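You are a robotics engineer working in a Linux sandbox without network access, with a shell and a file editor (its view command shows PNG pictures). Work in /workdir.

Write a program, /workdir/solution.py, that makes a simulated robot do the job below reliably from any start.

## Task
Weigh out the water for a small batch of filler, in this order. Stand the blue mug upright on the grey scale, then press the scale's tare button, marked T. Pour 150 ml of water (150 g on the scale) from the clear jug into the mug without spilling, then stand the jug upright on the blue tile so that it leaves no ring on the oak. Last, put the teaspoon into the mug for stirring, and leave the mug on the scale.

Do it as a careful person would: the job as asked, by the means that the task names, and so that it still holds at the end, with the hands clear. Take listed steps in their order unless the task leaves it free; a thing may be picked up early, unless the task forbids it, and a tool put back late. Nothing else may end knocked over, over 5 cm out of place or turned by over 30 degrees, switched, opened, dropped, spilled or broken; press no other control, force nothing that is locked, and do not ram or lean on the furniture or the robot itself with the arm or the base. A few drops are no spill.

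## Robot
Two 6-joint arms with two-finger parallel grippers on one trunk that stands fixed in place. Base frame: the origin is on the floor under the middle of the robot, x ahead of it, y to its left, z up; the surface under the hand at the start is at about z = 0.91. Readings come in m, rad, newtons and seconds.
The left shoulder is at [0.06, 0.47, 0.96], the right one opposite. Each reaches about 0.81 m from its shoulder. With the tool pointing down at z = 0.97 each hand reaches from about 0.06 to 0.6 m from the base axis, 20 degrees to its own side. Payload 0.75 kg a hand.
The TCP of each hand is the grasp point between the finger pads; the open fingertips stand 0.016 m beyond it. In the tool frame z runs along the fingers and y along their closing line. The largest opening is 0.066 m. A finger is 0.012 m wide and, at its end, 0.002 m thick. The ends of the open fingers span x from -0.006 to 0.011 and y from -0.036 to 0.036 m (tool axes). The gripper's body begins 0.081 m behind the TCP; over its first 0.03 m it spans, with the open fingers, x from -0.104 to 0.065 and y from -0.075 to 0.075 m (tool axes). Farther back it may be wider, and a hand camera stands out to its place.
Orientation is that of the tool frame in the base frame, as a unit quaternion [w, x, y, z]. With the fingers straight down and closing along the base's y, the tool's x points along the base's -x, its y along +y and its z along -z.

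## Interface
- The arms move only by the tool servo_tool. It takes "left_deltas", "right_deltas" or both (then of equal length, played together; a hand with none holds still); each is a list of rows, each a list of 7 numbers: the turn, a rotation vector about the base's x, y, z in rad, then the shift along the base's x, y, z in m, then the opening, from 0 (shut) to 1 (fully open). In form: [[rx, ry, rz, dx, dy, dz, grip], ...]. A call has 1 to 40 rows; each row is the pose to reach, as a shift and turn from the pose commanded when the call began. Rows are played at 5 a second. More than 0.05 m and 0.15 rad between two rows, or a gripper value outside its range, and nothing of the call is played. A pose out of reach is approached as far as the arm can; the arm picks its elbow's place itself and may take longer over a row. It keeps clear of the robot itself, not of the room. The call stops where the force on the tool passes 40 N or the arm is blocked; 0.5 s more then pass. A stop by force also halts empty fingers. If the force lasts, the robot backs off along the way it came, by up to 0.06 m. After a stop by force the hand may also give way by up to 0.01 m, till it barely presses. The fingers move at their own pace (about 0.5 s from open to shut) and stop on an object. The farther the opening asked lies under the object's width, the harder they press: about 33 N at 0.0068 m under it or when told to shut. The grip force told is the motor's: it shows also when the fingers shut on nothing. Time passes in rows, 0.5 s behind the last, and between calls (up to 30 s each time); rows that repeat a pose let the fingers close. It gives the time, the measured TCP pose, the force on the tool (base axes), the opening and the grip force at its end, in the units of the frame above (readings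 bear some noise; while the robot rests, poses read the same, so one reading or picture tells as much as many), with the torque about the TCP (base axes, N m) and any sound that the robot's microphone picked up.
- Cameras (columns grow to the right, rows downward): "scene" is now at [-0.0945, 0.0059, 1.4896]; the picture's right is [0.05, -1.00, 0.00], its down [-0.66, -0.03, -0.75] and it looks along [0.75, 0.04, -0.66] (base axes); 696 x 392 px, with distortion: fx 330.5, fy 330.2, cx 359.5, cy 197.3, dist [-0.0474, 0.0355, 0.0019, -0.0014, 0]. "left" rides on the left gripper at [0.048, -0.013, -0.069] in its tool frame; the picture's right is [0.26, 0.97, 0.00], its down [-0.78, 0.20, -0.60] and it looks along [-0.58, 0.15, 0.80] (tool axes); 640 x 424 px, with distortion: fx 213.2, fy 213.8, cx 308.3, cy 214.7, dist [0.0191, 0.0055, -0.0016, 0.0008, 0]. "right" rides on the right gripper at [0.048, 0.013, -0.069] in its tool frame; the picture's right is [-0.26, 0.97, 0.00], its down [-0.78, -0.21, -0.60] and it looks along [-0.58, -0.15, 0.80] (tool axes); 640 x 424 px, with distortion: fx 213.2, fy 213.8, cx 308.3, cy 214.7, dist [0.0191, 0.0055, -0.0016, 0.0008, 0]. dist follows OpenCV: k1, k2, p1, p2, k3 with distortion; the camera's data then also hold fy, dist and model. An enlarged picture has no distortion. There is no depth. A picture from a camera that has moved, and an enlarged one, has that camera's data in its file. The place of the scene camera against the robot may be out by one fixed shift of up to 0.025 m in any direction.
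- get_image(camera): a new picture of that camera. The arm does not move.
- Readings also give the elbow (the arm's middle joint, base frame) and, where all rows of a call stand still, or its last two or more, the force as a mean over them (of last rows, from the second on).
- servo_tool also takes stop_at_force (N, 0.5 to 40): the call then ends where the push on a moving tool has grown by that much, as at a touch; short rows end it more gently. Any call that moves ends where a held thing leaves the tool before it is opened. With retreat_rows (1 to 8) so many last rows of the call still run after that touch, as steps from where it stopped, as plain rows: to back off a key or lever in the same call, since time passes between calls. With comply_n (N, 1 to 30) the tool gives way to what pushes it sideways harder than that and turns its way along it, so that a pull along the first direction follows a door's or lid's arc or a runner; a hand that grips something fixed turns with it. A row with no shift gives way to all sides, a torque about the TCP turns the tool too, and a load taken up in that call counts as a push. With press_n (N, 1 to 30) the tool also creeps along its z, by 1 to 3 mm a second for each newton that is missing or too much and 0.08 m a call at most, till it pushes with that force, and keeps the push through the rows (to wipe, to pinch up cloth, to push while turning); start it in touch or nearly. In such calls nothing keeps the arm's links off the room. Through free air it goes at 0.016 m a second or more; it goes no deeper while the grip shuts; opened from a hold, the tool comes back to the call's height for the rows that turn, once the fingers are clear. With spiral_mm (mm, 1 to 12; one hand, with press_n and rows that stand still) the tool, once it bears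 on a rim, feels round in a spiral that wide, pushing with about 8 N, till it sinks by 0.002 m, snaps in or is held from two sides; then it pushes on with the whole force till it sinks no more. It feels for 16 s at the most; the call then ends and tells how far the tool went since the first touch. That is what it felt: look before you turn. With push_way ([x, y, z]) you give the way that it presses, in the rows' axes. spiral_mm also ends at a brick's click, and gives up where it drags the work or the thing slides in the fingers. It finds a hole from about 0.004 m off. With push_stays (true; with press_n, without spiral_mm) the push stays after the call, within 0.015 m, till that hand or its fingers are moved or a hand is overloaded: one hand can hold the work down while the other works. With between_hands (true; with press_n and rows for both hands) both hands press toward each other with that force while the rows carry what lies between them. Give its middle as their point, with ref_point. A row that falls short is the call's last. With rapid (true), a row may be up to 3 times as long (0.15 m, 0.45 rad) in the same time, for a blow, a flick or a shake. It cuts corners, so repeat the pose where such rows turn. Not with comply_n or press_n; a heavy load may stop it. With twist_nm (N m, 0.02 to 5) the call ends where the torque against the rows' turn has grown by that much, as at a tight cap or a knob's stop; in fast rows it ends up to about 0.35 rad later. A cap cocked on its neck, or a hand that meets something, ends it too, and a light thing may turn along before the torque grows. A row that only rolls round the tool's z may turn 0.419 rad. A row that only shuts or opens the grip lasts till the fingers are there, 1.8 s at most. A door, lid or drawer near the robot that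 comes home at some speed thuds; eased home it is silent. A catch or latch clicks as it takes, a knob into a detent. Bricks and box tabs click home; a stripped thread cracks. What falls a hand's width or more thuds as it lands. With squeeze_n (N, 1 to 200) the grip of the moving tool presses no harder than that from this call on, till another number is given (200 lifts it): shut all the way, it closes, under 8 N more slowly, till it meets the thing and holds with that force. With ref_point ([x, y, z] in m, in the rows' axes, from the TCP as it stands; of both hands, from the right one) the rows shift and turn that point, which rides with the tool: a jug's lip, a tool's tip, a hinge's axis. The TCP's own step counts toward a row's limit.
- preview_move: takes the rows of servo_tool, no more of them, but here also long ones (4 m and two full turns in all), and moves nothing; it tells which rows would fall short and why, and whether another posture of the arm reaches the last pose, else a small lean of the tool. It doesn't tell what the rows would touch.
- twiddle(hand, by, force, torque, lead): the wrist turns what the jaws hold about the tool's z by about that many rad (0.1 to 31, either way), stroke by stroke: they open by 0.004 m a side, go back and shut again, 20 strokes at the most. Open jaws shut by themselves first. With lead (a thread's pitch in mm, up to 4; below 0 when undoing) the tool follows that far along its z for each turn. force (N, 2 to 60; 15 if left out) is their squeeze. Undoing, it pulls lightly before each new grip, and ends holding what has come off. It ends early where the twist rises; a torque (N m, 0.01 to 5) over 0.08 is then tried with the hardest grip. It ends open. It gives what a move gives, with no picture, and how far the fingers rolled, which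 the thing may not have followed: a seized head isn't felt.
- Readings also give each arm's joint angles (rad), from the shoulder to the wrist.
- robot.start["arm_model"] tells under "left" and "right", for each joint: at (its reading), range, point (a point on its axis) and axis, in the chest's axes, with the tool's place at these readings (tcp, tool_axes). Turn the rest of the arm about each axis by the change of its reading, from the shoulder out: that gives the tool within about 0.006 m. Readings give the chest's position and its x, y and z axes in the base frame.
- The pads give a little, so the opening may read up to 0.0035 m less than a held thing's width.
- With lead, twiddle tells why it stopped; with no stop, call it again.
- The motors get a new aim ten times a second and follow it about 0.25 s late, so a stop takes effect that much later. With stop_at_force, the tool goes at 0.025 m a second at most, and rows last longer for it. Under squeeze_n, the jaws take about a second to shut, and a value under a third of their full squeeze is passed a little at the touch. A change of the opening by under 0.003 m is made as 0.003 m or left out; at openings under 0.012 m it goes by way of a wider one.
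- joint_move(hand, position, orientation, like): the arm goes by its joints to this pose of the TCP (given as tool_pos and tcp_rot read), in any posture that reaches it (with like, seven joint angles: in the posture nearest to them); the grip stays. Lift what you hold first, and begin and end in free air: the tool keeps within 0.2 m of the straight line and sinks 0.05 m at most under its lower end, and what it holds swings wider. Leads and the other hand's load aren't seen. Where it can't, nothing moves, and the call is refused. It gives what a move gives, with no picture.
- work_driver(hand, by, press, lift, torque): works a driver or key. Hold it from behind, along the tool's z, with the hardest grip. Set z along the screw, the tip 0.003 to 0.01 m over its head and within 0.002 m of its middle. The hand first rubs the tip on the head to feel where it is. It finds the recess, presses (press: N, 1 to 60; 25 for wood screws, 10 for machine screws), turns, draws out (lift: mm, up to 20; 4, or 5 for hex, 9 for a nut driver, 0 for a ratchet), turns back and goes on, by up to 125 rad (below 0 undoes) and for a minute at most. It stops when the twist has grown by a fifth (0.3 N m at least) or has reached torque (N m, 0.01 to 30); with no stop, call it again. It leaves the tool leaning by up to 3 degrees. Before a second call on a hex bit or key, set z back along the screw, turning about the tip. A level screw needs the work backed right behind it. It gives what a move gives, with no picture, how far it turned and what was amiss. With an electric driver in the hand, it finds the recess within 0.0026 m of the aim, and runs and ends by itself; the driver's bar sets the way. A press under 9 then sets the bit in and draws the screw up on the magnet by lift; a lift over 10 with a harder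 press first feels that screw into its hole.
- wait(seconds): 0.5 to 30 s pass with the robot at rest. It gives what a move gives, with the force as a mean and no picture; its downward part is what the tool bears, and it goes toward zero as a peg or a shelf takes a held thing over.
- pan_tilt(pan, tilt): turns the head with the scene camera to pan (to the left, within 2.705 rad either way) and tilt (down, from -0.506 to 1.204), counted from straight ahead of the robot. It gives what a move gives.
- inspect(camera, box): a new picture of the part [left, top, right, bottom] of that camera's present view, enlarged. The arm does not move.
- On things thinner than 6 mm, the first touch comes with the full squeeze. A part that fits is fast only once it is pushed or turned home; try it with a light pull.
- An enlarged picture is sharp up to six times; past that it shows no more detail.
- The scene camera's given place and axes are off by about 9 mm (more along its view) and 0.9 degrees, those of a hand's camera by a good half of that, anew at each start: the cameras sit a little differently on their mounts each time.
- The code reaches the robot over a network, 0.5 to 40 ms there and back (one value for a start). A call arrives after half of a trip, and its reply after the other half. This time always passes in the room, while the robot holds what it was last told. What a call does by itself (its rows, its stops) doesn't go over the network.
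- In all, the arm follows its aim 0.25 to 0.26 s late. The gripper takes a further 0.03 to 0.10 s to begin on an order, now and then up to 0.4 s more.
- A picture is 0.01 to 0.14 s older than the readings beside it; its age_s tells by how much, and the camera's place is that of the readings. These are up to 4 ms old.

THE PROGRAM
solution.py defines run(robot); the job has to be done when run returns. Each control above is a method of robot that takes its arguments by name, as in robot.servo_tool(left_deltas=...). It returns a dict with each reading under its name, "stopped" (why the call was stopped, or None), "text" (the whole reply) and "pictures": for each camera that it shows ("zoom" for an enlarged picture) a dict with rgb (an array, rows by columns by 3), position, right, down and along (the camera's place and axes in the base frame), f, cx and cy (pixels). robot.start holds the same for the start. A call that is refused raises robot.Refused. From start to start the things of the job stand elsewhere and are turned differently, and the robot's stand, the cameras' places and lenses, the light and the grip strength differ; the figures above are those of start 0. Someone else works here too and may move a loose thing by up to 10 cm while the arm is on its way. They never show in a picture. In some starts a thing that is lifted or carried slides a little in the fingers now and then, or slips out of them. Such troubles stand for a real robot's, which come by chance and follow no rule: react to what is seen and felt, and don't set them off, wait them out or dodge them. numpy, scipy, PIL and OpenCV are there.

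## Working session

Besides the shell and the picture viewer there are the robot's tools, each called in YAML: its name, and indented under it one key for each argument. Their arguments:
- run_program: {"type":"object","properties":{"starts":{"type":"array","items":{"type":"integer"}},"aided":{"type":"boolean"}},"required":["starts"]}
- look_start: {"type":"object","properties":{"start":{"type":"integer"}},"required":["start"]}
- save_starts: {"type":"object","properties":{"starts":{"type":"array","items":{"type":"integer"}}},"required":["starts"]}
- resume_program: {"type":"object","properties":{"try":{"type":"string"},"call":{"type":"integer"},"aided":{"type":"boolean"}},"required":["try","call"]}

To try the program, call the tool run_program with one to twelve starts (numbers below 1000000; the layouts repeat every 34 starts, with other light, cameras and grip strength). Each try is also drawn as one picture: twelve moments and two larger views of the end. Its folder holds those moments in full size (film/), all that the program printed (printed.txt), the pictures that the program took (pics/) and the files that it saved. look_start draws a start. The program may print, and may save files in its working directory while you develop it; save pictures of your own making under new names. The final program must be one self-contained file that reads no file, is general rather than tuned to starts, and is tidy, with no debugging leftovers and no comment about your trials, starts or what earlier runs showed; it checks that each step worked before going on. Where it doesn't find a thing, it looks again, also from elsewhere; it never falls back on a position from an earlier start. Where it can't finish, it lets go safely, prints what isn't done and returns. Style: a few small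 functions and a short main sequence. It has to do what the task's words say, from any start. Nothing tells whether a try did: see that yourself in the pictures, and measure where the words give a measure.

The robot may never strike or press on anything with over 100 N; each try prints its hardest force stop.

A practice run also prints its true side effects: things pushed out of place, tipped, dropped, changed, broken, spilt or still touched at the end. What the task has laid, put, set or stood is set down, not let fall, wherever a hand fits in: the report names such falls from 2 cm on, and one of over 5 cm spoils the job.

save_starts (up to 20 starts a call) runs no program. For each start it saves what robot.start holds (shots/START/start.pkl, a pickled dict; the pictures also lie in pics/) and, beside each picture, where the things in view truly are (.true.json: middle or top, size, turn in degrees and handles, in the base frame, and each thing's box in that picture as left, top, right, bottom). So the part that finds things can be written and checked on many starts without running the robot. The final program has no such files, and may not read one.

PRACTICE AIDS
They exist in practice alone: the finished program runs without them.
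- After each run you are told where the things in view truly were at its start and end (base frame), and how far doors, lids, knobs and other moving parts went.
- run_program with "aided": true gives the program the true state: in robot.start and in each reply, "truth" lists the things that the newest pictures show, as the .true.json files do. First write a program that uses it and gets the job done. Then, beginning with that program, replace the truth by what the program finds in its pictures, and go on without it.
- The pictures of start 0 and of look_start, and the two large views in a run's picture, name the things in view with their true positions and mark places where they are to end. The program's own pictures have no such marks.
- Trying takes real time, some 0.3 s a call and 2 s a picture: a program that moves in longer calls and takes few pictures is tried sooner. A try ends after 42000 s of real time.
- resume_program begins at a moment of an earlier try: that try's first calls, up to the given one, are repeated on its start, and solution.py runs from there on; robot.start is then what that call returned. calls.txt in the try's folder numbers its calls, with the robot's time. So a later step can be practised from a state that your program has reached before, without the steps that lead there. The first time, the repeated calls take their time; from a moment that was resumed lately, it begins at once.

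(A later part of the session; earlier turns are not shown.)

```bash
cd /workdir && cat parts/p1.py parts/p2.py
```

```text
"""Weigh out the water for a batch of filler.

The head camera maps the table, each hand's camera tells where that hand truly is in the map, and
every move is planned against the map. The pour is steered by reading the scale's display.
Poses are 4x4 matrices; a thing's frame stands at its foot, with x along its handle or length.
"""
from contextlib import suppress
from itertools import islice, product

import cv2
import numpy as np
from scipy.linalg import block_diag
from scipy.spatial.transform import Rotation

TARGET = 150
TABLE = 0.91
TURN = 2 * np.pi
RADIUS = dict(mug=0.039, jug=0.0425, cup=0.0435)
HEIGHT = dict(mug=0.095, jug=0.12, cup=0.113, scale=0.018, tile=0.008, spoon=0.014)
HALF = dict(scale=(0.085, 0.11), tile=(0.075, 0.0375), spoon=(0.07, 0.015))
BASE = dict(mug='scale', jug='tile')
WEIGHT = dict(mug=2.9, jug=3.5, spoon=0.2)
BUTTON = np.array([0.055, -0.086, 0.021])
DISPLAY = np.array([0.0, -0.085, 0.018])


class Trouble(Exception):
    """A step can't be finished."""


class Stopped(Trouble):
    """The robot has cut a move short."""


# ------------------------------------------------------------------------------------- geometry

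def rot(axis, angle):
    """The pose turned about x, y or z."""
    i, j = dict(x=(1, 2), y=(2, 0), z=(0, 1))[axis]
    pose = np.eye(4)
    pose[i, i] = pose[j, j] = np.cos(angle)
    pose[j, i], pose[i, j] = np.sin(angle), -np.sin(angle)
    return pose


def shift(x=0.0, y=0.0, z=0.0):
    pose = np.eye(4)
    pose[:3, 3] = x, y, z
    return pose


def inv(pose):
    return np.linalg.inv(pose)


def flat(x, y, yaw, z=TABLE):
    return shift(x, y, z) @ rot('z', yaw)


def heading(vector):
    return np.arctan2(vector[1], vector[0])


def put(pose, points):
    return np.asarray(points) @ pose[:3, :3].T + pose[:3, 3]


def nudge(pose, step):
    """The pose shifted by step[:3] and turned about its own origin by step[3:], in base axes."""
    moved = shift(*(pose[:3, 3] + step[:3]))
    moved[:3, :3] = cv2.Rodrigues(np.array(step[3:6], float))[0] @ pose[:3, :3]
    return moved


def gap(start, end):
    """The step that nudges start into end."""
    turn = Rotation.from_matrix(end[:3, :3] @ start[:3, :3].T)
    return np.r_[end[:3, 3] - start[:3, 3], turn.as_rotvec()]


def size(vector):
    return np.linalg.norm(vector, axis=-1)


def arc(radius, z, count, first=0.0, last=TURN):
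    angles = np.linspace(first, last, count)
    return np.c_[radius * np.cos(angles), radius * np.sin(angles), np.full(count, z)]


def grid(*axes):
    return np.array(list(product(*axes)), float)


def through(corners, step):
    """Evenly spaced points on the polyline through the corners."""
    corners = np.asarray(corners, float)
    run = np.r_[0, np.cumsum(size(np.diff(corners, axis=0)))]
    marks = np.linspace(0, run[-1], max(2, round(run[-1] / step) + 1))
    return np.stack([np.interp(marks, run, column) for column in corners.T], 1)


def outline(length, width, corner, z, step):
    """A rectangle with rounded corners, counter-clockwise."""
    bends = [arc(corner, z, 5, k * TURN / 4, (k + 1) * TURN / 4)
             + [sx * (length / 2 - corner), sy * (width / 2 - corner), 0]
             for k, (sx, sy) in enumerate([(1, 1), (-1, 1), (-1, -1), (1, -1)])]
    return through(np.vstack(bends + [bends[0][:1]]), step)


# --------------------------------------------------------------------------------------- shapes
# An edge is a row of point and tangent. Which edges show depends on the eye's place.

HANDLE = dict(
    mug=through([[0.042, 0, 0.076], [0.054, 0, 0.08], [0.066, 0, 0.074], [0.0725, 0, 0.058],
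                 [0.069, 0, 0.04], [0.059, 0, 0.026], [0.043, 0, 0.016]], 0.006),
    jug=through([[0.043, 0, 0.104], [0.069, 0, 0.103], [0.079, 0, 0.092], [0.0775, 0, 0.04],
                 [0.068, 0, 0.028], [0.04, 0, 0.025]], 0.006))
WALL = dict(mug=(0.039, 0.039), jug=(0.0343, 0.0388), cup=(0.0345, 0.04))
SPOON_BOWL = arc(1, 0, 25) * [0.0225, 0.0145, 0] + [0.048, 0, 0.009]
SPOON_SIDE = through([[-0.068, 0.004, 0.001], [-0.05, 0.0045, 0.001], [-0.03, 0.004, 0.003],
                      [0.0, 0.0026, 0.009], [0.02, 0.002, 0.012]], 0.006)
SCALE_TOP = outline(0.17, 0.22, 0.02, 0.0175, 0.009)
SCALE_FACE = [outline(0.06, 0.024, 0.0005, 0, 0.004) + DISPLAY, arc(0.009, -0.0015, 13) + BUTTON]
TILE_TOP = outline(0.15, 0.075, 0.0005, 0.008, 0.008)


def curves(*lines):
    return np.vstack([np.c_[line, np.gradient(line, axis=0)] for line in lines])


def plate_edges(top, low, eye):
    edges = curves(top)
    facing = (eye[0] - edges[:, 0]) * edges[:, 4] > (eye[1] - edges[:, 1]) * edges[:, 3]
    edges[facing, 2] = low
    return edges


def wall_edges(name, eye):
    (foot, top), height, front = WALL[name], HEIGHT[name], heading(eye)
    half = np.arccos(np.clip((foot + (top - foot) * eye[2] / height) / size(eye[:2]), 0.01, 0.9))
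    low, high = arc(foot, 0, 2, front - half, front + half), arc(top, height, 2, front - half, front + half)
    sides = np.linspace(low, high, 16)[1:-1]
    return curves(sides[:, 0], sides[:, 1],
                  arc(RADIUS[name] - 0.0007, height - 0.0007, 20, front + 1.6, front + 4.68),
                  arc(RADIUS[name] - 0.0018, height, 14 if name == 'mug' else 6, front - 1.3, front + 1.3),
                  arc(foot - 0.0008 * (name == 'mug'), 0.0015, 14, front - half + 0.2, front + half - 0.2))


def handle_edges(name, eye):
    middle = HANDLE[name]
    across = np.cross(np.gradient(middle, axis=0), eye - middle)
    across *= np.array([0.005, 0.007, 0.005]) / size(across)[:, None]
    edges = curves(middle + across, middle - across)
    if name == 'mug':
        edges[hidden_by('mug', np.eye(4), edges[:, :3], eye), 2] = 10
    return edges


def hidden_by(name, pose, points, eye, more=0.0):
    """Which points a vessel hides from the eye."""
    points, eye = put(inv(pose), points), put(inv(pose), eye)
    rays = (eye - points) / size((eye - points)[:, :2])[:, None]
    nearest = -(points * rays)[:, :2].sum(1)
    chord = nearest ** 2 - size(points[:, :2]) ** 2 + (RADIUS[name] + more) ** 2
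    entry = nearest - np.sqrt(np.abs(chord))
    return (chord > 0) & (nearest > 0) & (points[:, 2] + entry * rays[:, 2] < HEIGHT[name] + more)


def edges_of(name, pose, camera, handle=True):
    """The edges of a thing at this pose, in the base frame."""
    eye = put(inv(pose), camera[:3, 3])
    if name == 'scale':
        edges = np.vstack([plate_edges(SCALE_TOP, 0.011, eye), curves(*SCALE_FACE)])
    elif name == 'tile':
        edges = plate_edges(TILE_TOP, 0.005, eye)
    elif name == 'spoon':
        edges = curves(SPOON_BOWL, SPOON_SIDE, SPOON_SIDE * [1, -1, 1])
    elif handle and name in HANDLE:
        edges = np.vstack([wall_edges(name, eye), handle_edges(name, eye)])
    else:
        edges = wall_edges(name, eye)
    return np.c_[put(pose, edges[:, :3]), edges[:, 3:] @ pose[:3, :3].T]


def patch_of(name):
    """Points on a thing and points just beside it; a vessel is taken to face the camera with its x."""
    if name in RADIUS:
        foot, top = WALL[name]
        wall = [arc(foot + (top - foot) * k, HEIGHT[name] * k, 5, -1.1, 1.1) for k in (0.1, 0.35, 0.6, 0.85)]
        beside = [grid([0], [-top - 0.01, top + 0.01], HEIGHT[name] * np.array([0.3, 0.55, 0.8])),
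                  arc(foot + 0.012, 0, 6, -1.3, 1.3), arc(top + 0.012, HEIGHT[name], 6, 1.9, 4.4)]
        return np.vstack(wall), np.vstack(beside)
    if name == 'spoon':
        bowl, stem = SPOON_BOWL[:-1:2] - [0.048, 0, 0], SPOON_SIDE[::2] * [1, 0, 1] - [0.048, 0, 0]
        return (np.vstack([bowl * [0.75, 0.7, 1], stem]),
                np.vstack([bowl[[0, 1, 2, 3, 4, 8, 9, 10, 11]] * [1.4, 1.7, 1], stem + [0, 0.014, 0],
                           stem - [0, 0.014, 0]]))
    length, width = (0.17, 0.22) if name == 'scale' else (0.15, 0.075)
    inner, outer = (outline(length + more, width + more, 0.02, HEIGHT[name] / 2, 0.025) for more in (-0.025, 0.025))
    return np.vstack([inner, inner[::3] * [0.5, 0.4, 1]]), outer


# ------------------------------------------------------------------------------------- pictures

class View:
    """A picture with its camera. The mask marks what is hidden in it."""

    def __init__(self, picture, finest=1e4):
        scale = min(1.0, finest / picture['f'])
        self.rgb = cv2.resize(picture['rgb'], None, fx=scale, fy=scale, interpolation=cv2.INTER_AREA)
        self.focal = np.array([picture['f'], picture.get('fy', picture['f'])]) * scale
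        self.centre = (np.array([picture['cx'], picture['cy']]) + 0.5) * scale - 0.5
        self.lens = picture.get('dist', np.zeros(5))
        self.camera = shift(*picture['position'])
        axes = np.c_[picture['right'], picture['down'], picture['along']]
        self.camera[:3, :3] = Rotation.from_matrix(axes).as_matrix()
        log = cv2.GaussianBlur(np.log(self.rgb.astype(np.float32) + 8), (0, 0), 0.8)
        self.colour = log @ np.float32([[0.33, -1.6, -1.2], [0.34, 0, 2.4], [0.33, 1.6, -1.2]])
        self.extent = np.array(self.rgb.shape[1::-1])
        self.mask, self.oak = np.zeros(self.rgb.shape[:2], np.uint8), 0.0

    def project(self, points, camera=None):
        camera = self.camera if camera is None else camera
        local = (np.asarray(points) - camera[:3, 3]) @ camera[:3, :3]
        x, y = (local[..., k] / np.maximum(local[..., 2], 1e-3) for k in (0, 1))
        k1, k2, p1, p2, _ = self.lens
        r = np.minimum(x * x + y * y, 6)
        bulge = 1 + k1 * r + k2 * r * r
        pixels = np.stack([x * bulge + 2 * p1 * x * y + p2 * (r + 2 * x * x),
                           y * bulge + 2 * p2 * x * y + p1 * (r + 2 * y * y)], -1)
        return np.clip(pixels * self.focal + self.centre, -5000, 5000)

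    def box_round(self, points):
        pixels = self.project(points)
        half = self.extent / 2 * np.clip((np.ptp(pixels, axis=0) / self.extent).max(), 1 / 6, 1)
        middle = np.clip((pixels.min(0) + pixels.max(0)) / 2, half, self.extent - half)
        return [int(k) for k in (*(middle - half), *(middle + half))]

    def sample(self, image, pixels):
        pixels = np.float32(pixels).reshape(len(pixels), -1, 2)
        return cv2.remap(image, pixels, None, cv2.INTER_LINEAR, borderMode=cv2.BORDER_REPLICATE)

    def find_oak(self):
        """Note how blue the bare table looks."""
        pixels = self.project(grid(np.arange(0.3, 0.7, 0.01), np.arange(-0.4, 0.4, 0.01), [TABLE]))
        seen = self.sample(self.colour, pixels)[self.shows(pixels), 0, 1]
        self.oak = np.median(seen) if len(seen) else 0.0

    def shows(self, pixels):
        inside = ((pixels > 3) & (pixels < self.extent - 4)).all(-1)
        return inside & (self.sample(self.mask, pixels).reshape(inside.shape) == 0)

    def hide(self, points):
        cv2.fillConvexPoly(self.mask, cv2.convexHull(np.int32(self.project(points))), 1)

    def hide_balls(self, balls):
        depths = put(inv(self.camera), balls[:, :3])[:, 2]
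        for pixel, radius, depth in zip(self.project(balls[:, :3]), balls[:, 3], depths):
            if depth > 0.1:
                cv2.circle(self.mask, (int(pixel[0]), int(pixel[1])), int(self.focal[0] * (radius + 0.003) / depth), 1, -1)

    def trace(self, edges, camera=None):
        """Where the edges lie in the picture, and their normals there."""
        pixels = self.project(edges[..., :3], camera)
        along = self.project(edges[..., :3] + 0.01 * edges[..., 3:], camera) - pixels
        return pixels, along[..., ::-1] * [1, -1] / (size(along)[..., None] + 1e-12)

    def agreement(self, pixels, normals, blur=1.0, unseen=0.0):
        """For each of several guesses, how well the picture's edges run with the guessed ones."""
        smooth = cv2.GaussianBlur(self.colour, (0, 0), blur) * blur
        dx, dy = (self.sample(cv2.Sobel(smooth, -1, *way) / 8, pixels) for way in ((1, 0), (0, 1)))
        nx, ny = normals[..., :1], normals[..., 1:]
        across, along = size(dx * nx + dy * ny), size(dx * ny - dy * nx)
        return np.where(self.shows(pixels), (across - along) / (across + along + 0.05), unseen).mean(1)

    def snap(self, pixels, normals, reach):
        """The strongest edge near each pixel, and how far it is to be trusted."""
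        steps = np.arange(-reach - 1, reach + 1.01, 0.5)
        line = pixels[:, None] + steps[:, None] * normals[:, None]
        along = normals[:, None, ::-1] * [1, -1]
        profile = sum(self.sample(self.colour, line + k * along) for k in (-1.5, 0, 1.5)) / 3
        slope, steps = size(profile[:, 4:] - profile[:, :-4]), steps[2:-2]
        best = np.clip((slope * np.exp(-0.8 * (steps / reach) ** 2)).argmax(1), 1, len(steps) - 2)
        before, peak, after = (slope[np.arange(len(best)), best + k] for k in (-1, 0, 1))
        offset = steps[best] + np.clip((after - before) / np.maximum(2 * peak - before - after, 1e-6), -2, 2) / 4
        return pixels + offset[:, None] * normals, self.shows(pixels) * np.minimum(peak / 0.12, 1)


def fit_edges(views, model, spread, reaches, start=None):
    """Fit x, known to lie near 0 within spread, so that model(x, i) = (camera, edges) matches view i.

    Gives x, the share of the visible edge points that match, their number, and the covariance of x.
    """
    spread = np.asarray(spread, float)
    x = np.zeros(len(spread)) if start is None else np.array(start, float)

    def traced(x):
        return [view.trace(*model(x, i)[::-1]) for i, view in enumerate(views)]

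    for reach in reaches:
        traces = traced(x)
        normals = np.vstack([normal for _, normal in traces])
        snaps = [view.snap(*trace, reach) for view, trace in zip(views, traces)]
        found, trust = (np.concatenate(part) for part in zip(*snaps))

        def misfit(x):
            return ((np.vstack([pixels for pixels, _ in traced(x)]) - found) * normals).sum(1) * trust

        blur = np.concatenate([view.focal[0] * 0.0005 / size(edges[:, :3] - camera[:3, 3])
                               for i, view in enumerate(views) for camera, edges in [model(x, i)]])
        miss, noise = misfit(x), np.hypot(max(0.35, reach / 5), blur)
        slopes = np.stack([(misfit(x + 1e-4 * step) - miss) / 1e-4 for step in np.diag(spread)], 1)
        slopes[np.abs(slopes).max(1) > 3000] = 0
        for _ in range(4):
            weight = 1 / (noise ** 2 + miss ** 2)
            normal = slopes.T @ (weight[:, None] * slopes) + np.eye(len(x))
            x = x - spread * np.linalg.solve(normal, slopes.T @ (weight * miss) + x / spread)
            miss = misfit(x)
    matches = np.sum((np.abs(miss) < np.hypot(0.7, blur) * trust) & (trust > 0.5))
    return x, matches / max(np.sum(trust > 0), 20), matches, np.linalg.inv(normal) * np.outer(spread, spread)
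```

```bash
cd /workdir && cat parts/p3.py
```

```text
# -------------------------------------------------------------------------------------- the map

BLUENESS = dict(mug=(1.6, 9), scale=(0.25, 1.0), jug=(0.52, 1.2), tile=(0.7, 1.8), cup=(0.1, 0.7))
WORKTOP = (0.2, -0.56), (0.92, 0.5)


def hull_of(name, pose, more=0.004):
    """Points that enclose a thing."""
    if name in RADIUS:
        points = np.vstack([arc(RADIUS[name] + more, z, 16) for z in (0, HEIGHT[name] + more)])
    else:
        points = grid(*[(-k - more, k + more) for k in HALF[name]], (0, HEIGHT[name]))
    return put(pose, points)


def lies_on(name, pose, points, inset=0.0):
    return (np.abs(put(inv(pose), points)[..., :2]) < np.array(HALF[name]) - inset).all(-1)


def without(things, *names):
    return {name: pose for name, pose in things.items() if name not in names}


def likeness(view, name):
    """For each pixel, from 0 to 1, how much it looks like the thing and not like oak."""
    if name == 'spoon':
        light = view.colour[..., 0]
        fine = np.abs(light - cv2.GaussianBlur(light, (0, 0), view.focal[0] / 300))
        return np.clip(cv2.GaussianBlur(fine, (0, 0), view.focal[0] / 500) / 0.08, 0, 1)
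    blue = view.colour[..., 1] - view.oak
    low, high = BLUENESS[name]
    return np.clip(np.minimum((blue - low) / 0.3 + 0.5, (high - blue) / 0.3 + 0.5), 0, 1)


def scan(view, name, spots):
    """The few likeliest poses of a thing among these spots of the table, with their scores."""
    image = (2 * likeness(view, name) - 1) * (view.mask == 0)
    inside, beside = patch_of(name)
    spots = spots[view.sample(image, view.project(spots + inside.mean(0) * [0, 0, 1]))[:, 0] > -0.2]
    if not len(spots):
        return []
    if name in RADIUS:
        yaws = heading((view.camera[:3, 3] - spots).T)[None]
    else:
        yaws = np.arange(0, TURN if name == 'spoon' else np.pi, 0.09)[:, None].repeat(len(spots), 1)
    weights = np.r_[np.full(len(inside), 0.5 / len(inside)), np.full(len(beside), -0.5 / len(beside))]
    turned = (np.vstack([inside, beside]) @ Rotation.from_rotvec(row[:, None] * [0, 0, -1]).as_matrix() for row in yaws)
    votes = (view.sample(image, view.project(spots[:, None] + points)) * weights for points in turned)
    scores = np.array([(vote + (name == 'tile') * 1.5 * np.minimum(vote, 0)).sum(1) for vote in votes])
    found, floor = [], max(0.2, scores.max() - 0.2)
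    while scores.max() > floor and len(found) < 3:
        row, k = np.unravel_index(scores.argmax(), scores.shape)
        found.append((scores.max(), shift(*spots[k]) @ rot('z', yaws[row, k]) @ shift(-0.048 * (name == 'spoon'))))
        scores[:, size(spots - spots[k]) < 0.06] = 0
    return found


def slide(view, name, pose):
    """Move a rough pose over the table to where its edges agree best with the picture."""
    steps = grid(np.arange(-18, 19), np.arange(-9, 10), *[[0]] * 4) * 0.0035
    poses = [pose @ rot('z', turn) for turn in ([0] if name in RADIUS else np.arange(-3, 4) * 0.045)]
    edges = np.vstack([edges_of(name, turned, view.camera, False) + steps[:, None] for turned in poses])
    row, k = divmod(view.agreement(*view.trace(edges), 2).argmax(), len(steps))
    return nudge(poses[row], steps[k])


def spin(views, name, pose, bonus=0.0):
    """Turn a pose on the spot until handle or display lies where the pictures show it; bonus favours staying."""
    poses = [pose @ rot('z', turn) for turn in np.arange(0, TURN, np.pi if name == 'scale' else 0.05)]
    scores = np.zeros(len(poses))
    for view in views:
        scores += view.agreement(*view.trace(np.array([edges_of(name, p, view.camera) for p in poses])), 1.2, 0.15)
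        if name == 'mug':
            points = np.vstack([put(p, HANDLE[name]) for p in poses])
            pixels = view.project(points)
            blue = (view.sample(view.colour, pixels)[:, 0, 1] - view.oak) * view.shows(pixels)
            paler = np.abs(blue / max(np.percentile(blue, 90), BLUENESS[name][0]) - 0.57) < 0.2
            seen = view.shows(pixels) & ~hidden_by(name, pose, points, view.camera[:3, 3], 0.002)
            scores += ((2 * paler - 1) * seen).reshape(len(poses), -1).mean(1) / 2 * view.shows(pixels).mean()
    scores[0] += bonus
    return poses[scores.argmax()]


def refine(view, name, pose, spread, reaches, handle=True):
    """Fit a thing's pose, free within spread, to the picture. Gives it with the share of matching edges."""
    def model(x, _):
        return view.camera, edges_of(name, nudge(pose, x), view.camera, handle)

    step, share, *_ = fit_edges([view], model, np.array(spread) + 1e-6, reaches)
    return nudge(pose, step), share


def locate(view, name, pose, lift=0.0):
    """From a rough pose of a thing on the table to the exact one, with the share of matching edges."""
    spread = [0.02, 0.02, lift, 0, 0, 0.2]
    pose, share = refine(view, name, slide(view, name, pose), spread, [10, 8, 6, 4, 3, 2] if lift else [4, 3, 2], False)
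    if name in ('scale', *HANDLE):
        pose, share = refine(view, name, spin([view], name, pose), spread, [3, 2, 2])
    return pose, share


def match(view, name, pose):
    """The share of a thing's edges that the picture shows at this pose; None if too few are in sight."""
    if view.shows(view.project(edges_of(name, pose, view.camera)[:, :3])).sum() < 30:
        return None
    return refine(view, name, pose, [0.001] * 3 + [0, 0, 0.02], [3, 2])[1]


# The display's digits 0 to 9 and its g, as bitmaps of 26 rows by 16 columns.
GLYPHS = np.unpackbits(np.frombuffer(bytes.fromhex(
    '07e00ff81ffc1e3c3c1e3c1e3c1e3c1e3c1e3c1e3c1e3c1e3c1e3c1e3c1e3c1e1e3c1ffc0ff807f0000000000000000000000000'
    '03e00fe01fe03fe039e001e001e001e001e001e001e001e001e001e001e001e003e03ffe3fff3ffe000000000000000000000000'
    '07f01ffc1ffc3e3e3c1e181e001e003e007c00fc01f803f007c00f801f003e003e007ffe7fff7ffe000000000000000000000000'
    '0ff01ff83ffc7c3e783e001e003e003c03f803f003f801fc003e001e781e781e7e3e3ffe1ffc0ff0000000000000000000000000'
    '007c00fc01fc01fc03fc03fc073c0f3c0e3c1c3c3c3c383c787c7fff7fff7fff003c003c003c0038000000000000000000000000'
    '1ffc3ffe3ffe3e003c003c003c003ff83ffc3ffe3e3e001f001f000f001f7c1e3e3e3ffe1ffc07f0000000000000000000000000'
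    '03f00ff81ffc1f3e3e1c3c003c003ce07ff87ffc7e3e7c1e7c1e3c1f3c1e3c1e1e3e1ffe0ffc07f0000000000000000000000000'
    '3ffe7ffe3ffe001e001e003c0078007800f000f001e001e003c003c007c007800780078007800700000000000000000000000000'
    '07f01ffc3ffc3e3e3c1e3c1e3c1e3e3e0ffc0ff81ffc3e3e3c1e7c1f7c1f7c1f3c1e3ffe1ffc0ff8000000000000000000000000'
    '07f01ff81ffc3e3e3c1e7c1e7c1e7c1e3c1f3e3f3fff1fff0fde001e001e1c1e3e3c3ffc1ff80fe0000000000000000000000000'
    '000000000000000000001fce3ffe3e7e7c3e781e781e781e781e781e781e781e7c3e3ffe3ffe0f9e001e001e3c3e3ffc1ff80ff0'
), np.uint8)).reshape(11, 26, 16).astype(np.float32)


def display_corners(scale, more=0.0):
    return put(scale, DISPLAY + grid((-0.026 - more, 0.026 + more), (-0.008 - more, 0.008 + more), [0]))


def read_display(view, scale):
    """The share of the display's ink that the best reading explains, and that reading in grams."""
    grey, readings = cv2.GaussianBlur(view.rgb.mean(2, dtype=np.float32) + 1, (0, 0), 0.5), []
    glyphs = [cv2.GaussianBlur(glyph, (0, 0), 0.7, borderType=cv2.BORDER_CONSTANT) for glyph in GLYPHS]
    for count, cell in ((1, 0.000757), (2, 0.000757), (3, 0.000695)):
        spots = grid(20.5 - np.arange(42), np.arange(92) - 45.5, [0])[:, [1, 0, 2]] * cell + DISPLAY
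        face = view.sample(grey, view.project(put(scale, spots)).reshape(42, 92, 2))
        ink = 1 - face / cv2.morphologyEx(face, cv2.MORPH_CLOSE, np.ones((9, 9)))
        ink /= np.percentile(ink[8:-8, 8:-8], 96) + 1e-3
        gains = np.array([2 * cv2.matchTemplate(ink, glyph, cv2.TM_CCORR) - np.sum(glyph ** 2) for glyph in glyphs])
        first = 25 - 8 * count
        digits = np.array([gains[:10, :, first + 16 * k:][..., :17] for k in range(count)])
        gain = digits.max(1).sum(0) + gains[10, :, first + 16 * count + 9:][:, :17]
        row, column = np.unravel_index(gain.argmax(), gain.shape)
        share = gain.max() / (np.sum(ink[row:row + 26, column:column + 76] ** 2) + 1)
        readings.append((share, int(''.join(map(str, digits[:, :, row, column].argmax(1))))))
    return max(readings)


class Table:
    """The places of the things, as the head camera sees them, and the state of the work."""

    def __init__(self, robot):
        self.robot, self.things, self.views, self.arms = robot, {}, {}, []
        self.correction, self.wide = np.eye(4), None
        self.wet, self.blind, self.grams = False, False, 0

    def face(self):
        self.robot.pan_tilt(pan=0.0, tilt=0.75)
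        self.wide = View(self.robot.get_image(camera='scene')['pictures']['scene'])
        self.wide.camera = self.correction @ self.wide.camera
        self.wide.find_oak()

    def zoom(self, points, name=None, finest=950):
        """An enlarged picture of these points, in which all that may cover the named thing is masked."""
        view = View(self.robot.inspect(camera='scene', box=self.wide.box_round(points))['pictures']['zoom'], finest)
        view.camera, view.oak = self.correction @ view.camera, self.wide.oak
        for other, pose in without(self.things, name).items():
            if name and other in RADIUS and size(pose[:2, 3]) < size(points.mean(0)[:2]) + 0.1:
                view.hide(hull_of(other, pose))
        for arm in self.arms:
            view.hide_balls(arm.balls())
            if name and arm.load not in (None, name):
                view.hide(hull_of(arm.load, arm.pose() @ arm.hold))
        return view

    def search(self, name, eye):
        """Look for a thing all over the table, with the head or a hand as the eye; True if it was found."""
        overview = eye.zoom(grid(*zip(*WORKTOP), [TABLE, TABLE + 0.1]), name)
        spots = grid(*[np.arange(*span, 0.005 if name == 'spoon' else 0.008) for span in zip(*WORKTOP)], [TABLE])
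        spots = spots[overview.shows(overview.project(spots + [0, 0, HEIGHT[name] / 2]))]
        for other, pose in without(self.things, name).items():
            if BASE.get(name) == other:
                spots[lies_on(other, pose, spots), 2] += HEIGHT[other]
            elif BASE.get(other) != name:
                overview.hide(hull_of(other, pose))
        found = []
        for _, rough in scan(overview, name, spots):
            view = eye.zoom(hull_of(name, rough, 0.05 if name in HANDLE else 0.02), name)
            pose, share = locate(view, name, rough, 0 if self.views else 0.03)
            if share > (0.6 if name == 'cup' else 0.36):
                spot = put(pose, [[0.048 * (name == 'spoon'), 0, 0]])
                found += [(score + share, pose, view) for score, _ in scan(overview, name, spot)]
        if found:
            _, self.things[name], view = max(found, key=lambda entry: entry[0])
            if eye is self:
                self.views.setdefault(name, view)
        return bool(found)

    def update(self, name):
        """Find a thing again near where it was; True if it is there."""
        pose = self.things[name]
        view = self.zoom(hull_of(name, pose, 0.05 if name in HANDLE else 0.02), name)
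        if match(view, name, pose) is None:
            return True
        pose, share = refine(view, name, pose, [0.004, 0.004, 0, 0, 0, 0.04], [5, 3, 2, 2])
        if share < 0.45:
            pose, share = max((pose, share), locate(view, name, pose), key=lambda entry: entry[1])
        if share > 0.36:
            self.things[name] = pose
        return share > 0.36

    def level(self):
        """Correct the head camera's height and tilt so that the things have their known sizes."""
        names = [name for name in self.views if name not in ('cup', 'spoon')]
        views, pivot = [self.views[name] for name in names], shift(0.55, 0, TABLE)
        lift = np.mean([self.things[name][2, 3] for name in names]) - TABLE

        def change(x):
            return nudge(pivot, np.r_[0, 0, x[0] - lift, x[1:3], 0]) @ inv(pivot)

        def placed(x, i):
            return shift(*x[3 + 3 * i:5 + 3 * i], -lift) @ self.things[names[i]] @ rot('z', x[5 + 3 * i])

        def model(x, i):
            camera = change(x) @ views[i].camera
            return camera, edges_of(names[i], placed(x, i), camera)

        x = fit_edges(views, model, [0.02, 0.015, 0.015] + [0.03, 0.03, 0.1] * len(names), [4, 3, 2, 2])[0]
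        self.things.update({name: placed(x, i) for i, name in enumerate(names)})
        self.correction = change(x) @ self.correction
        for view in views + [self.wide]:
            view.camera = change(x) @ view.camera
```

```bash
cd /workdir && cat parts/p4.py parts/p5.py
```

```text
# ------------------------------------------------------------------------------------- the arms
# The joints are: turn and lean of the shoulder, bend of the elbow, and twist, bend and roll of the wrist.

SHOULDER = dict(left=np.array([0.06, 0.47, 0.96]), right=np.array([0.06, -0.47, 0.96]))
UPPER_ARM, FOREARM, HAND = 0.3058, 0.3, 0.1997
LOWEST, HIGHEST = np.array([[-1.9, -1.3, 0.0, -2.6, 0.15, -3.0], [1.9, 1.38, 2.6, 2.6, 2.17, 3.0]])
REACH = 0.6
FRICTION = np.array([0.003, 0.013, 0.009, 0.004, 0.004, 0.003])
STIFFNESS = np.array([80, 80, 80, 40, 40, 40])
WIDEST = 0.066
TIP = shift(0.0025, 0, 0.016)
GRIPPER = np.array([[0, y, -0.098, 0.024] for y in (-0.055, -0.02, 0.02, 0.055)]
                   + [[0.048, y, -0.075, 0.019] for y in (-0.013, 0.013)]
                   + [[-0.045, 0, -0.11, 0.03], [-0.08, 0, -0.112, 0.036], [0, 0, -0.14, 0.04], [0, 0, -0.2, 0.045]])
FINGER = np.array([[0.0025, 0.002, 0.011, 0.006], [0.0025, 0.005, -0.005, 0.01], [0.0025, 0.009, -0.028, 0.016],
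                   [0.0025, 0.012, -0.058, 0.022]])
# Upright solids: middle along the thing's x, half length, half width, rounding, top.
SOLIDS = dict(mug=[(0, 0, 0, 0.039, 0.095), (0.055, 0.015, 0, 0.008, 0.085)],
              jug=[(0, 0, 0, 0.042, 0.12), (0.06, 0.018, 0, 0.007, 0.11)], cup=[(0, 0, 0, 0.046, 0.115)],
              scale=[(0, 0.065, 0.09, 0.02, 0.019)], tile=[(0, 0.075, 0.0375, 0, 0.008)],
              spoon=[(0, 0.06, 0, 0.013, 0.013)], trunk=[(0, 0, 0.05, 0.15, 0.8)])


def links(side, joints):
    """The poses of elbow, wrist and tool."""
    turn, lean, bend, twist, tip, roll = joints
    elbow = shift(*SHOULDER[side]) @ rot('z', turn) @ rot('y', lean) @ shift(z=UPPER_ARM)
    wrist = elbow @ rot('y', bend) @ shift(z=FOREARM)
    return elbow, wrist, wrist @ rot('z', twist) @ rot('y', tip) @ rot('z', roll) @ shift(z=HAND)


def wrist_of(side, pose):
    return put(pose, [0, 0, -HAND]) - SHOULDER[side]


def solve(side, pose, reach=UPPER_ARM + FOREARM):
    """The joints for a pose of the tool, or for the nearest that keeps the wrist within reach."""
    wrist = wrist_of(side, pose)
    stretch = min(size(wrist), reach) ** 2 - UPPER_ARM ** 2 - FOREARM ** 2
    bend = np.arccos(np.clip(stretch / (2 * UPPER_ARM * FOREARM), -1, 1))
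    lean = heading([wrist[2], size(wrist[:2])]) - heading([UPPER_ARM + FOREARM * np.cos(bend), FOREARM * np.sin(bend)])
    rest = (rot('z', heading(wrist)) @ rot('y', lean + bend)).T @ pose
    return np.array([heading(wrist), lean, bend, heading(rest[:, 2]), np.arccos(np.clip(rest[2, 2], -1, 1)),
                     heading([-rest[2, 0], rest[2, 1]])])


def levers(side, joints):
    """The Jacobian of the tool's pose."""
    elbow, wrist, pose = links(side, joints)
    axes = np.array([[0, 0, 1], elbow[:3, 1], elbow[:3, 1], wrist[:3, 2], (wrist @ rot('z', joints[3]))[:3, 1], pose[:3, 2]])
    arms = pose[:3, 3] - np.array([SHOULDER[side]] * 2 + [elbow[:3, 3]] + [wrist[:3, 3]] * 3)
    return np.vstack([np.cross(axes, arms).T, axes.T])


def tool(point, azimuth, pitch, roll=0.0):
    """The tool with its fingertips at a point, pitched down; unrolled, its camera is underneath."""
    return shift(*point) @ rot('z', azimuth) @ rot('y', np.pi / 2 + pitch) @ rot('z', roll) @ inv(TIP)


def between(start, end, step=0.02, turn=0.08):
    """Poses on the straight way from start to end."""
    way = gap(start, end)
    count = int(max(size(way[:3]) / step, size(way[3:]) / turn)) + 1
    return [nudge(start, way * (k + 1) / count) for k in range(count)]


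def finger_edges(opening):
    lines = []
    for side in (-1, 1):
        def spot(across, back, out=0.0):
            return [0.0025 + across, side * (opening / 2 + out + 0.041 * back), 0.016 - back]

        lines += [np.linspace(spot(-0.0057, 0.003), spot(-0.017, 0.05), 14), np.linspace(spot(-0.003, 0), spot(0.003, 0), 6),
                  np.linspace(spot(0.006, 0.004, 0.0022), spot(0.0146, 0.04, 0.0127), 12)]
        lines += [np.linspace(spot(k * 0.001, 0.024), spot(k * 0.0072, 0.048), 7) for k in (-1, 1)]
    return curves(*lines)


def clearance(balls, things):
    """The least distance from balls (x, y, z, radius) to the things."""
    least = np.inf
    for name, pose in things.items():
        x, y, z = ((balls[:, :3] - pose[:3, 3]) @ pose[:3, :3]).T
        for middle, length, width, rounding, top in SOLIDS[name]:
            aside = np.hypot(np.maximum(np.abs(x - middle) - length, 0), np.maximum(np.abs(y) - width, 0)) - rounding
            outside = np.hypot(np.maximum(aside, 0), np.maximum(z - top, 0))
            least = min(least, (outside + np.minimum(np.maximum(aside, z - top), 0) - balls[:, 3]).min())
    return least


class Drift:
    """How far a hand's true pose in the map lies from its reading: a Gaussian process over the joints."""
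    SPREAD = np.r_[0.015, 0.025, 0.025, 0.035, 0.035, 0.045, 0.022, 0.016, 0.008, 0.002, 0.002, 0.002]

    def __init__(self, side):
        self.side, self.seen, self.weights, self.gram = side, [], None, None

    def causes(self, joints):
        """What joint offsets, a shift of the map and a shift of the tool would do to the pose."""
        shifts = np.vstack([np.c_[np.eye(3), links(self.side, joints)[2][:3, :3]], np.zeros((3, 6))])
        return np.c_[levers(self.side, joints), shifts] * self.SPREAD

    def kernel(self, joints, others):
        causes, local = self.causes(joints), np.diag([0.004] * 3 + [0.009] * 3) ** 2
        return np.hstack([causes @ theirs.T + local * np.exp(-size(joints - other) ** 2) for other, theirs, *_ in others])

    def add(self, joints, error, covariance):
        self.seen.append((joints, self.causes(joints), error, covariance))
        self.gram = np.vstack([self.kernel(entry[0], self.seen) for entry in self.seen])
        self.gram += block_diag(*[entry[3] for entry in self.seen])
        self.weights = np.linalg.solve(self.gram, np.concatenate([entry[2] for entry in self.seen]))

    def mean(self, joints):
        return self.kernel(joints, self.seen) @ self.weights if self.seen else np.zeros(6)

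    def covariance(self, joints):
        prior = self.kernel(joints, [(joints, self.causes(joints))]) + np.diag([0.0015] * 3 + [0.005] * 3) ** 2
        if not self.seen:
            return prior
        shared = self.kernel(joints, self.seen)
        return prior - shared @ np.linalg.solve(self.gram, shared.T)


def find_mount(view, opening):
    """Where a hand's camera truly sits on the tool, from the fingers in its picture."""
    edges, steps = finger_edges(opening), grid(*[np.arange(-9, 10) * 0.001] * 3, *[[0]] * 3)
    rough = steps[view.agreement(*view.trace(edges - steps[:, None])).argmax()]
    step, share, *_ = fit_edges([view], lambda x, _: (nudge(view.camera, x), edges), [0.004] * 3 + [0.002] * 3,
                                [5, 3, 2, 2], rough)
    return nudge(view.camera, step) if share > 0.5 else view.camera


def map_edges(things, camera):
    """The edges of the mapped things that a camera can see."""
    parts = []
    for name, pose in things.items():
        edges = edges_of(name, pose, camera)
        for other in RADIUS.keys() & things.keys() - {name}:
            edges[hidden_by(other, things[other], edges[:, :3], camera[:3, 3], 0.003), 2] = 10
        parts.append(edges)
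    return np.vstack(parts)


def register(views, things, pivot, covariance):
    """Move the things as one, turning about the pivot, until they match the pictures.

    Gives that motion, its covariance, and the number of edge points that match.
    """
    random, root, elite = np.random.default_rng(0), np.linalg.cholesky(covariance), np.zeros((1, 6))
    for count, width, blur in ((4000, 1.1, 4), (2000, 0.3, 3), (1500, 0.15, 2), (1000, 0.07, 1.2)):
        tries = np.vstack([elite, random.choice(elite, count) + width * random.normal(size=(count, 6))])
        steps, scores = tries @ root.T, -0.002 * size(tries) ** 2
        for view in views:
            edges = map_edges(things, view.camera)
            edges = edges[(edges[:, 2] < 5) & (put(inv(view.camera), edges[:, :3])[:, 2] > 0.03)][::2]
            if len(edges):
                local = np.c_[edges[:, :3] - pivot, edges[:, 3:]].reshape(-1, 3)
                edges = (local @ Rotation.from_rotvec(-steps[:, 3:]).as_matrix()).reshape(len(tries), -1, 6)
                edges[..., :3] += pivot + steps[:, None, :3]
                scores += view.agreement(*view.trace(edges), blur)
        elite = tries[np.argsort(-scores)[:count // 100]]

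    def motion(x):
        return nudge(shift(*pivot), root @ x) @ shift(*-pivot)

    def model(x, i):
        camera = inv(motion(x)) @ views[i].camera
        return camera, map_edges(things, camera)

    x, share, matches, left = fit_edges(views, model, [2.0] * 6, [4, 3, 3, 2, 2], elite[0])
    return motion(x), root @ left @ root.T, matches * (share > 0.3)


def skin(name):
    """Points all over a thing, in its own frame."""
    if name == 'spoon':
        return np.vstack([SPOON_BOWL[::3], SPOON_SIDE[::3] * [1, 0, 1]])
    foot, top = WALL[name]
    rings = [arc(foot + (top - foot) * k + 0.001, HEIGHT[name] * k, 17) for k in np.linspace(0, 1, 9)]
    return np.vstack(rings + [HANDLE[name][::2] * [1.07, 1, 1]])


SKIN = {name: skin(name) for name in ('mug', 'jug', 'spoon')}


class Arm:
    """One arm. Its poses are true poses in the map; it makes up for its own drift, sag and friction."""

    def __init__(self, robot, side, table):
        self.robot, self.side, self.table, self.reply = robot, side, table, robot.start
        self.sent = self.reading()
        self.goal, self.sag, self.slack = solve(side, self.sent), np.zeros(6), np.zeros(6)
        self.drift, self.offset = Drift(side), np.zeros(6)
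        self.opening, self.load, self.hold = self.width(), None, np.eye(4)
        self.home, self.wide = None, View(robot.start['pictures'][side])
        self.wide.camera = inv(self.sent) @ self.wide.camera
        self.mount = find_mount(self.wide, self.opening)
        table.arms.append(self)

    def other(self):
        return next(arm for arm in self.table.arms if arm is not self)

    def width(self):
        return self.reply[self.side + '_grip_width']

    def reading(self):
        pose = shift(*self.reply[self.side + '_tool_pos'])
        pose[:3, :3] = Rotation.from_quat(np.roll(self.reply[self.side + '_tcp_rot'], -1)).as_matrix()
        return pose

    def pose(self, joints=None):
        joints = solve(self.side, self.reading()) if joints is None else joints
        return nudge(links(self.side, joints)[2], self.drift.mean(joints))

    def joints_for(self, pose):
        rough = solve(self.side, nudge(pose, -self.offset), REACH)
        return solve(self.side, nudge(pose, -self.drift.mean(rough)), REACH)

    def balls(self, pose=None, opening=None):
        """Balls that enclose the fingers (the first eight), the hand and the forearm."""
        pose, opening = self.pose() if pose is None else pose, self.width() if opening is None else opening
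        fingers = FINGER + [0, opening / 2, 0, 0]
        local = np.vstack([fingers, fingers * [1, -1, 1, 1], GRIPPER])
        elbow, wrist, _ = links(self.side, solve(self.side, pose))
        forearm = np.c_[np.linspace(wrist[:3, 3], elbow[:3, 3], 7)[1:], np.full(6, 0.04)]
        return np.vstack([np.c_[put(pose, local[:, :3]), local[:, 3]], forearm])

    def ease(self, poses):
        """How far these poses lie within the arm's reach and its joints' limits, a radian counting as 0.1 m."""
        poses = [nudge(pose, -self.offset) for pose in poses]
        joints = np.array([solve(self.side, pose, REACH) for pose in poses])
        spare = REACH - 0.01 - max(size(wrist_of(self.side, pose)) for pose in poses)
        return min(spare, 0.1 * np.delete(np.minimum(joints - LOWEST, HIGHEST - joints), 2, 1).min(),
                   0.1 * (HIGHEST - joints)[:, 2].min())

    def room(self, poses, things, opening, touched=(), load=None, hold=None):
        """The least margin over these poses, up to 0.035 m. Fingers and load may meet what is touched."""
        least = min(self.ease(poses), 0.035)
        if least < -0.01:
            return least
        balls = np.array([self.balls(pose, opening) for pose in poses])
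        ends, rest = balls[:, :8].reshape(-1, 4), balls[:, 8:].reshape(-1, 4)
        if load:
            points = np.vstack([put(pose @ hold, SKIN[load]) for pose in poses])
            ends = np.vstack([ends, np.c_[points, np.zeros(len(points))]])
        low = rest if 'table' in touched else np.vstack([ends, rest])
        things = dict(without(things, load), trunk=flat(-0.05, 0, 0))
        return min(least, clearance(rest, things), clearance(ends, without(things, *touched)),
                   (low[:, 2] - low[:, 3]).min() - TABLE)

    def play(self, goals, push=0.0, stops=2):
        """Move through these joint positions, bearing down with push newtons.

        Friction alone can trip the force limit, so the move is taken up again after so many stops.
        """
        aims, lift = [self.sent], WEIGHT.get(self.load, 0) - push
        for goal in goals:
            self.slack, self.goal = np.clip(self.slack + 4 * (goal - self.goal), -FRICTION, FRICTION), goal
            lead = self.sag + self.slack + lift * levers(self.side, goal)[2] / STIFFNESS
            joints = np.clip(goal + lead, LOWEST - 0.03, HIGHEST + 0.02)
            aims += between(aims[-1], links(self.side, joints)[2], 0.045, 0.14)
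        for first in range(1, len(aims), 40):
            part = aims[first:first + 40]
            rows = [np.r_[np.roll(gap(self.sent, aim), 3), min(1, self.opening / WIDEST)].tolist() for aim in part]
            self.reply, self.sent = self.robot.servo_tool(**{self.side + '_deltas': rows}), part[-1]
            stopped = self.reply['stopped'] or ('out of reach' if 'out of reach' in self.reply['text'] else '')
            if stopped:
                self.sent = self.reading()
                self.relax()
            if self.load and (self.width() < 0.001 or 'left the' in stopped):
                name, self.load = self.load, None
                raise Trouble(f'the {name} has slipped out of the {self.side} hand')
            if 'force' in stopped and stops:
                return self.play(goals[size(np.array(goals) - self.goal).argmin():], push, stops - 1)
            if stopped:
                raise Stopped(f'the {self.side} arm was {stopped}')

    def descend(self, pose, push=0.0):
        """Come down from just above a pose until the hand or its load bears."""
        self.follow([shift(z=0.014) @ pose], 0.006)
        try:
            for height in np.arange(0.006, -0.02, -0.004):
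                before = self.reading()[2, 3]
                self.play([self.joints_for(shift(z=height) @ pose)], stops=int(height > 0))
                if height < 0 and before - self.reading()[2, 3] < 0.0012:
                    break
            if push:
                self.play([self.goal], push, 0)
        except Stopped:
            if self.pose()[2, 3] > pose[2, 3] + 0.01:
                raise

    def relax(self):
        """Take the place where the arm is as its goal."""
        self.goal, self.slack = solve(self.side, self.reading()), np.zeros(6)

    def settle(self, within=0.0015):
        """Work off what the soft joints still lack of their goal."""
        for _ in range(5):
            miss = gap(self.reading(), links(self.side, self.goal)[2])
            if size(miss[:3]) < within and size(miss[3:]) < 10 * within:
                return
            lack = self.goal - solve(self.side, self.reading())
            onward = self.slack * np.sign(lack) > 0.8 * FRICTION
            self.sag = np.clip(self.sag + 0.9 * lack * (onward | (np.abs(lack) > FRICTION)), -0.09, 0.09)
            self.slack = np.where(np.abs(lack) > 0.002, np.sign(lack) * FRICTION, self.slack)
            self.play([self.goal])

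    def follow(self, poses, step=0.015, within=0.0015):
        """Move on straight lines through these poses."""
        way = [self.pose(self.goal)]
        for pose in poses:
            way += between(way[-1], pose, step, 4 * step)
        self.play([self.joints_for(pose) for pose in way[1:]])
        self.settle(within)

    def ways_to(self, target):
        """Ways to a pose, lower ones first. A vessel stays upright on them; the spoon rises away from the edge."""
        start = self.pose(self.goal)
        for slope, rise in product((0.8, 0) if self.load == 'spoon' else [0], (0, 0.004, 0.025, 0.05, 0.08, 0.12, 0.16)):
            ends, top = [], max(start[2, 3], target[2, 3]) + rise
            for pose in (start, target):
                lift = min(top - pose[2, 3], 0.02 * (rise > 0) + 2 * rise)
                aside = target[:2, 3] - pose[:2, 3] if slope else SHOULDER[self.side][:2] - pose[:2, 3]
                ends.append(shift(*((slope or 0.35) * lift * aside / (size(aside) + 1e-9)), lift) @ pose)
            if self.load in RADIUS:
                across = between(*ends, 0.015, 0.06)
            else:
                first, last = (np.clip(self.joints_for(pose), LOWEST + 0.1, HIGHEST - 0.1) for pose in ends)
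                count = int(max(np.abs(last - first)[:3].sum() / 0.07, np.abs(last - first).max() / 0.12)) + 2
                across = [self.pose(joints) for joints in np.linspace(first, last, count)]
            yield between(start, ends[0]) * (rise > 0) + across + between(ends[1], target)

    def travel(self, target, within=0.003):
        """Go to a pose by the lowest way that keeps clear of everything; a load needs less room below."""
        def room(poses):
            hold = self.hold @ shift(z=0.01)
            return self.room(poses, self.table.things, max(self.width(), self.opening), (), self.load, hold)

        enough = min(0.028, room([self.pose(self.goal)]), room([target])) - 0.004
        best = (-1, None)
        for way in self.ways_to(target):
            goals = [self.joints_for(pose) for pose in way]
            if np.abs(np.diff([self.goal] + goals, axis=0)).max() < 0.5:
                best = max(best, (room(way), goals), key=lambda entry: entry[0])
            if best[0] > enough:
                break
        if best[0] < min(enough, 0.004):
            raise Trouble(f'the {self.side} arm has no clear way')
        self.play(best[1])
        self.settle(within)

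    def grip(self, opening):
        self.opening = opening
        self.play([self.goal])

    def park(self):
        side = np.sign(SHOULDER[self.side][1])
        self.travel(tool([0.3, 0.52 * side, 1.175], 0.15 * side, 1.25), 0.02)

    def view(self, box=None, finest=1e4):
        """A picture from the hand's camera, or an enlarged part of it, with the fingers and the other arm masked."""
        if box is None:
            view = View(self.robot.get_image(camera=self.side)['pictures'][self.side])
        else:
            view = View(self.robot.inspect(camera=self.side, box=box)['pictures']['zoom'], finest)
        view.camera = self.mount
        for side, stretch in product((-1, 1), (((0, 0.005), (0.03, 0.017)), ((0.03, 0.017), (0.05, 0.04), (0.075, 0.05)))):
            view.hide([[0.0025 + across * (0.007 + flare * back), side * (self.width() / 2 + out), 0.018 - back]
                       for back, thick in stretch for out, flare in ((-0.002, 0.25), (thick, 0.05)) for across in (-1, 1)])
        view.camera = self.pose() @ self.mount
        view.hide_balls(self.other().balls())
        return view

    def zoom(self, points, name=None, finest=450):
        self.wide.camera = self.pose() @ self.mount
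        view = self.view(self.wide.box_round(points), finest)
        view.oak = self.wide.oak
        return view

    def look(self):
        """Find the hand's true pose from what its camera sees of the map. Gives the picture."""
        view, joints = self.view(), solve(self.side, self.reading())
        bare = view.mask.copy()
        if self.load:
            view.hide(hull_of(self.load, self.pose() @ self.hold, 0.006))
        motion, spread, matches = register([view], self.table.things, self.pose()[:3, 3], self.drift.covariance(joints))
        if matches >= 50:
            error = gap(self.reading(), inv(motion) @ self.pose())
            self.drift.add(joints, error, 16 * spread + np.diag([0.0008] * 3 + [0.003] * 3) ** 2)
            self.offset = self.drift.mean(joints) * [1, 1, 1, 0, 0, 0]
        view.camera, view.mask, self.wide = self.pose() @ self.mount, bare, view
        view.find_oak()
        return view

    def track(self):
        """Find how the load truly sits in the hand, from its camera and the head's. True if it is there."""
        own = self.look()
        pose, guess = self.pose(), self.pose() @ self.hold
        head, pivot = self.table.zoom(hull_of(self.load, guess, 0.04)), put(pose, [0, 0, 0.005])
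        ray = (pivot - head.camera[:3, 3]) / size(pivot - head.camera[:3, 3])
        spread = block_diag(0.004 ** 2 * (np.eye(3) - 0.7 * np.outer(ray, ray)),
                            0.045 ** 2 * (np.eye(3) + 4 * np.outer(pose[:3, 1], pose[:3, 1])))
        motion, _, matches = register([head, own], {self.load: guess}, pivot, spread)
        if matches >= 25:
            self.hold = inv(pose) @ motion @ guess
        return matches >= 25
```

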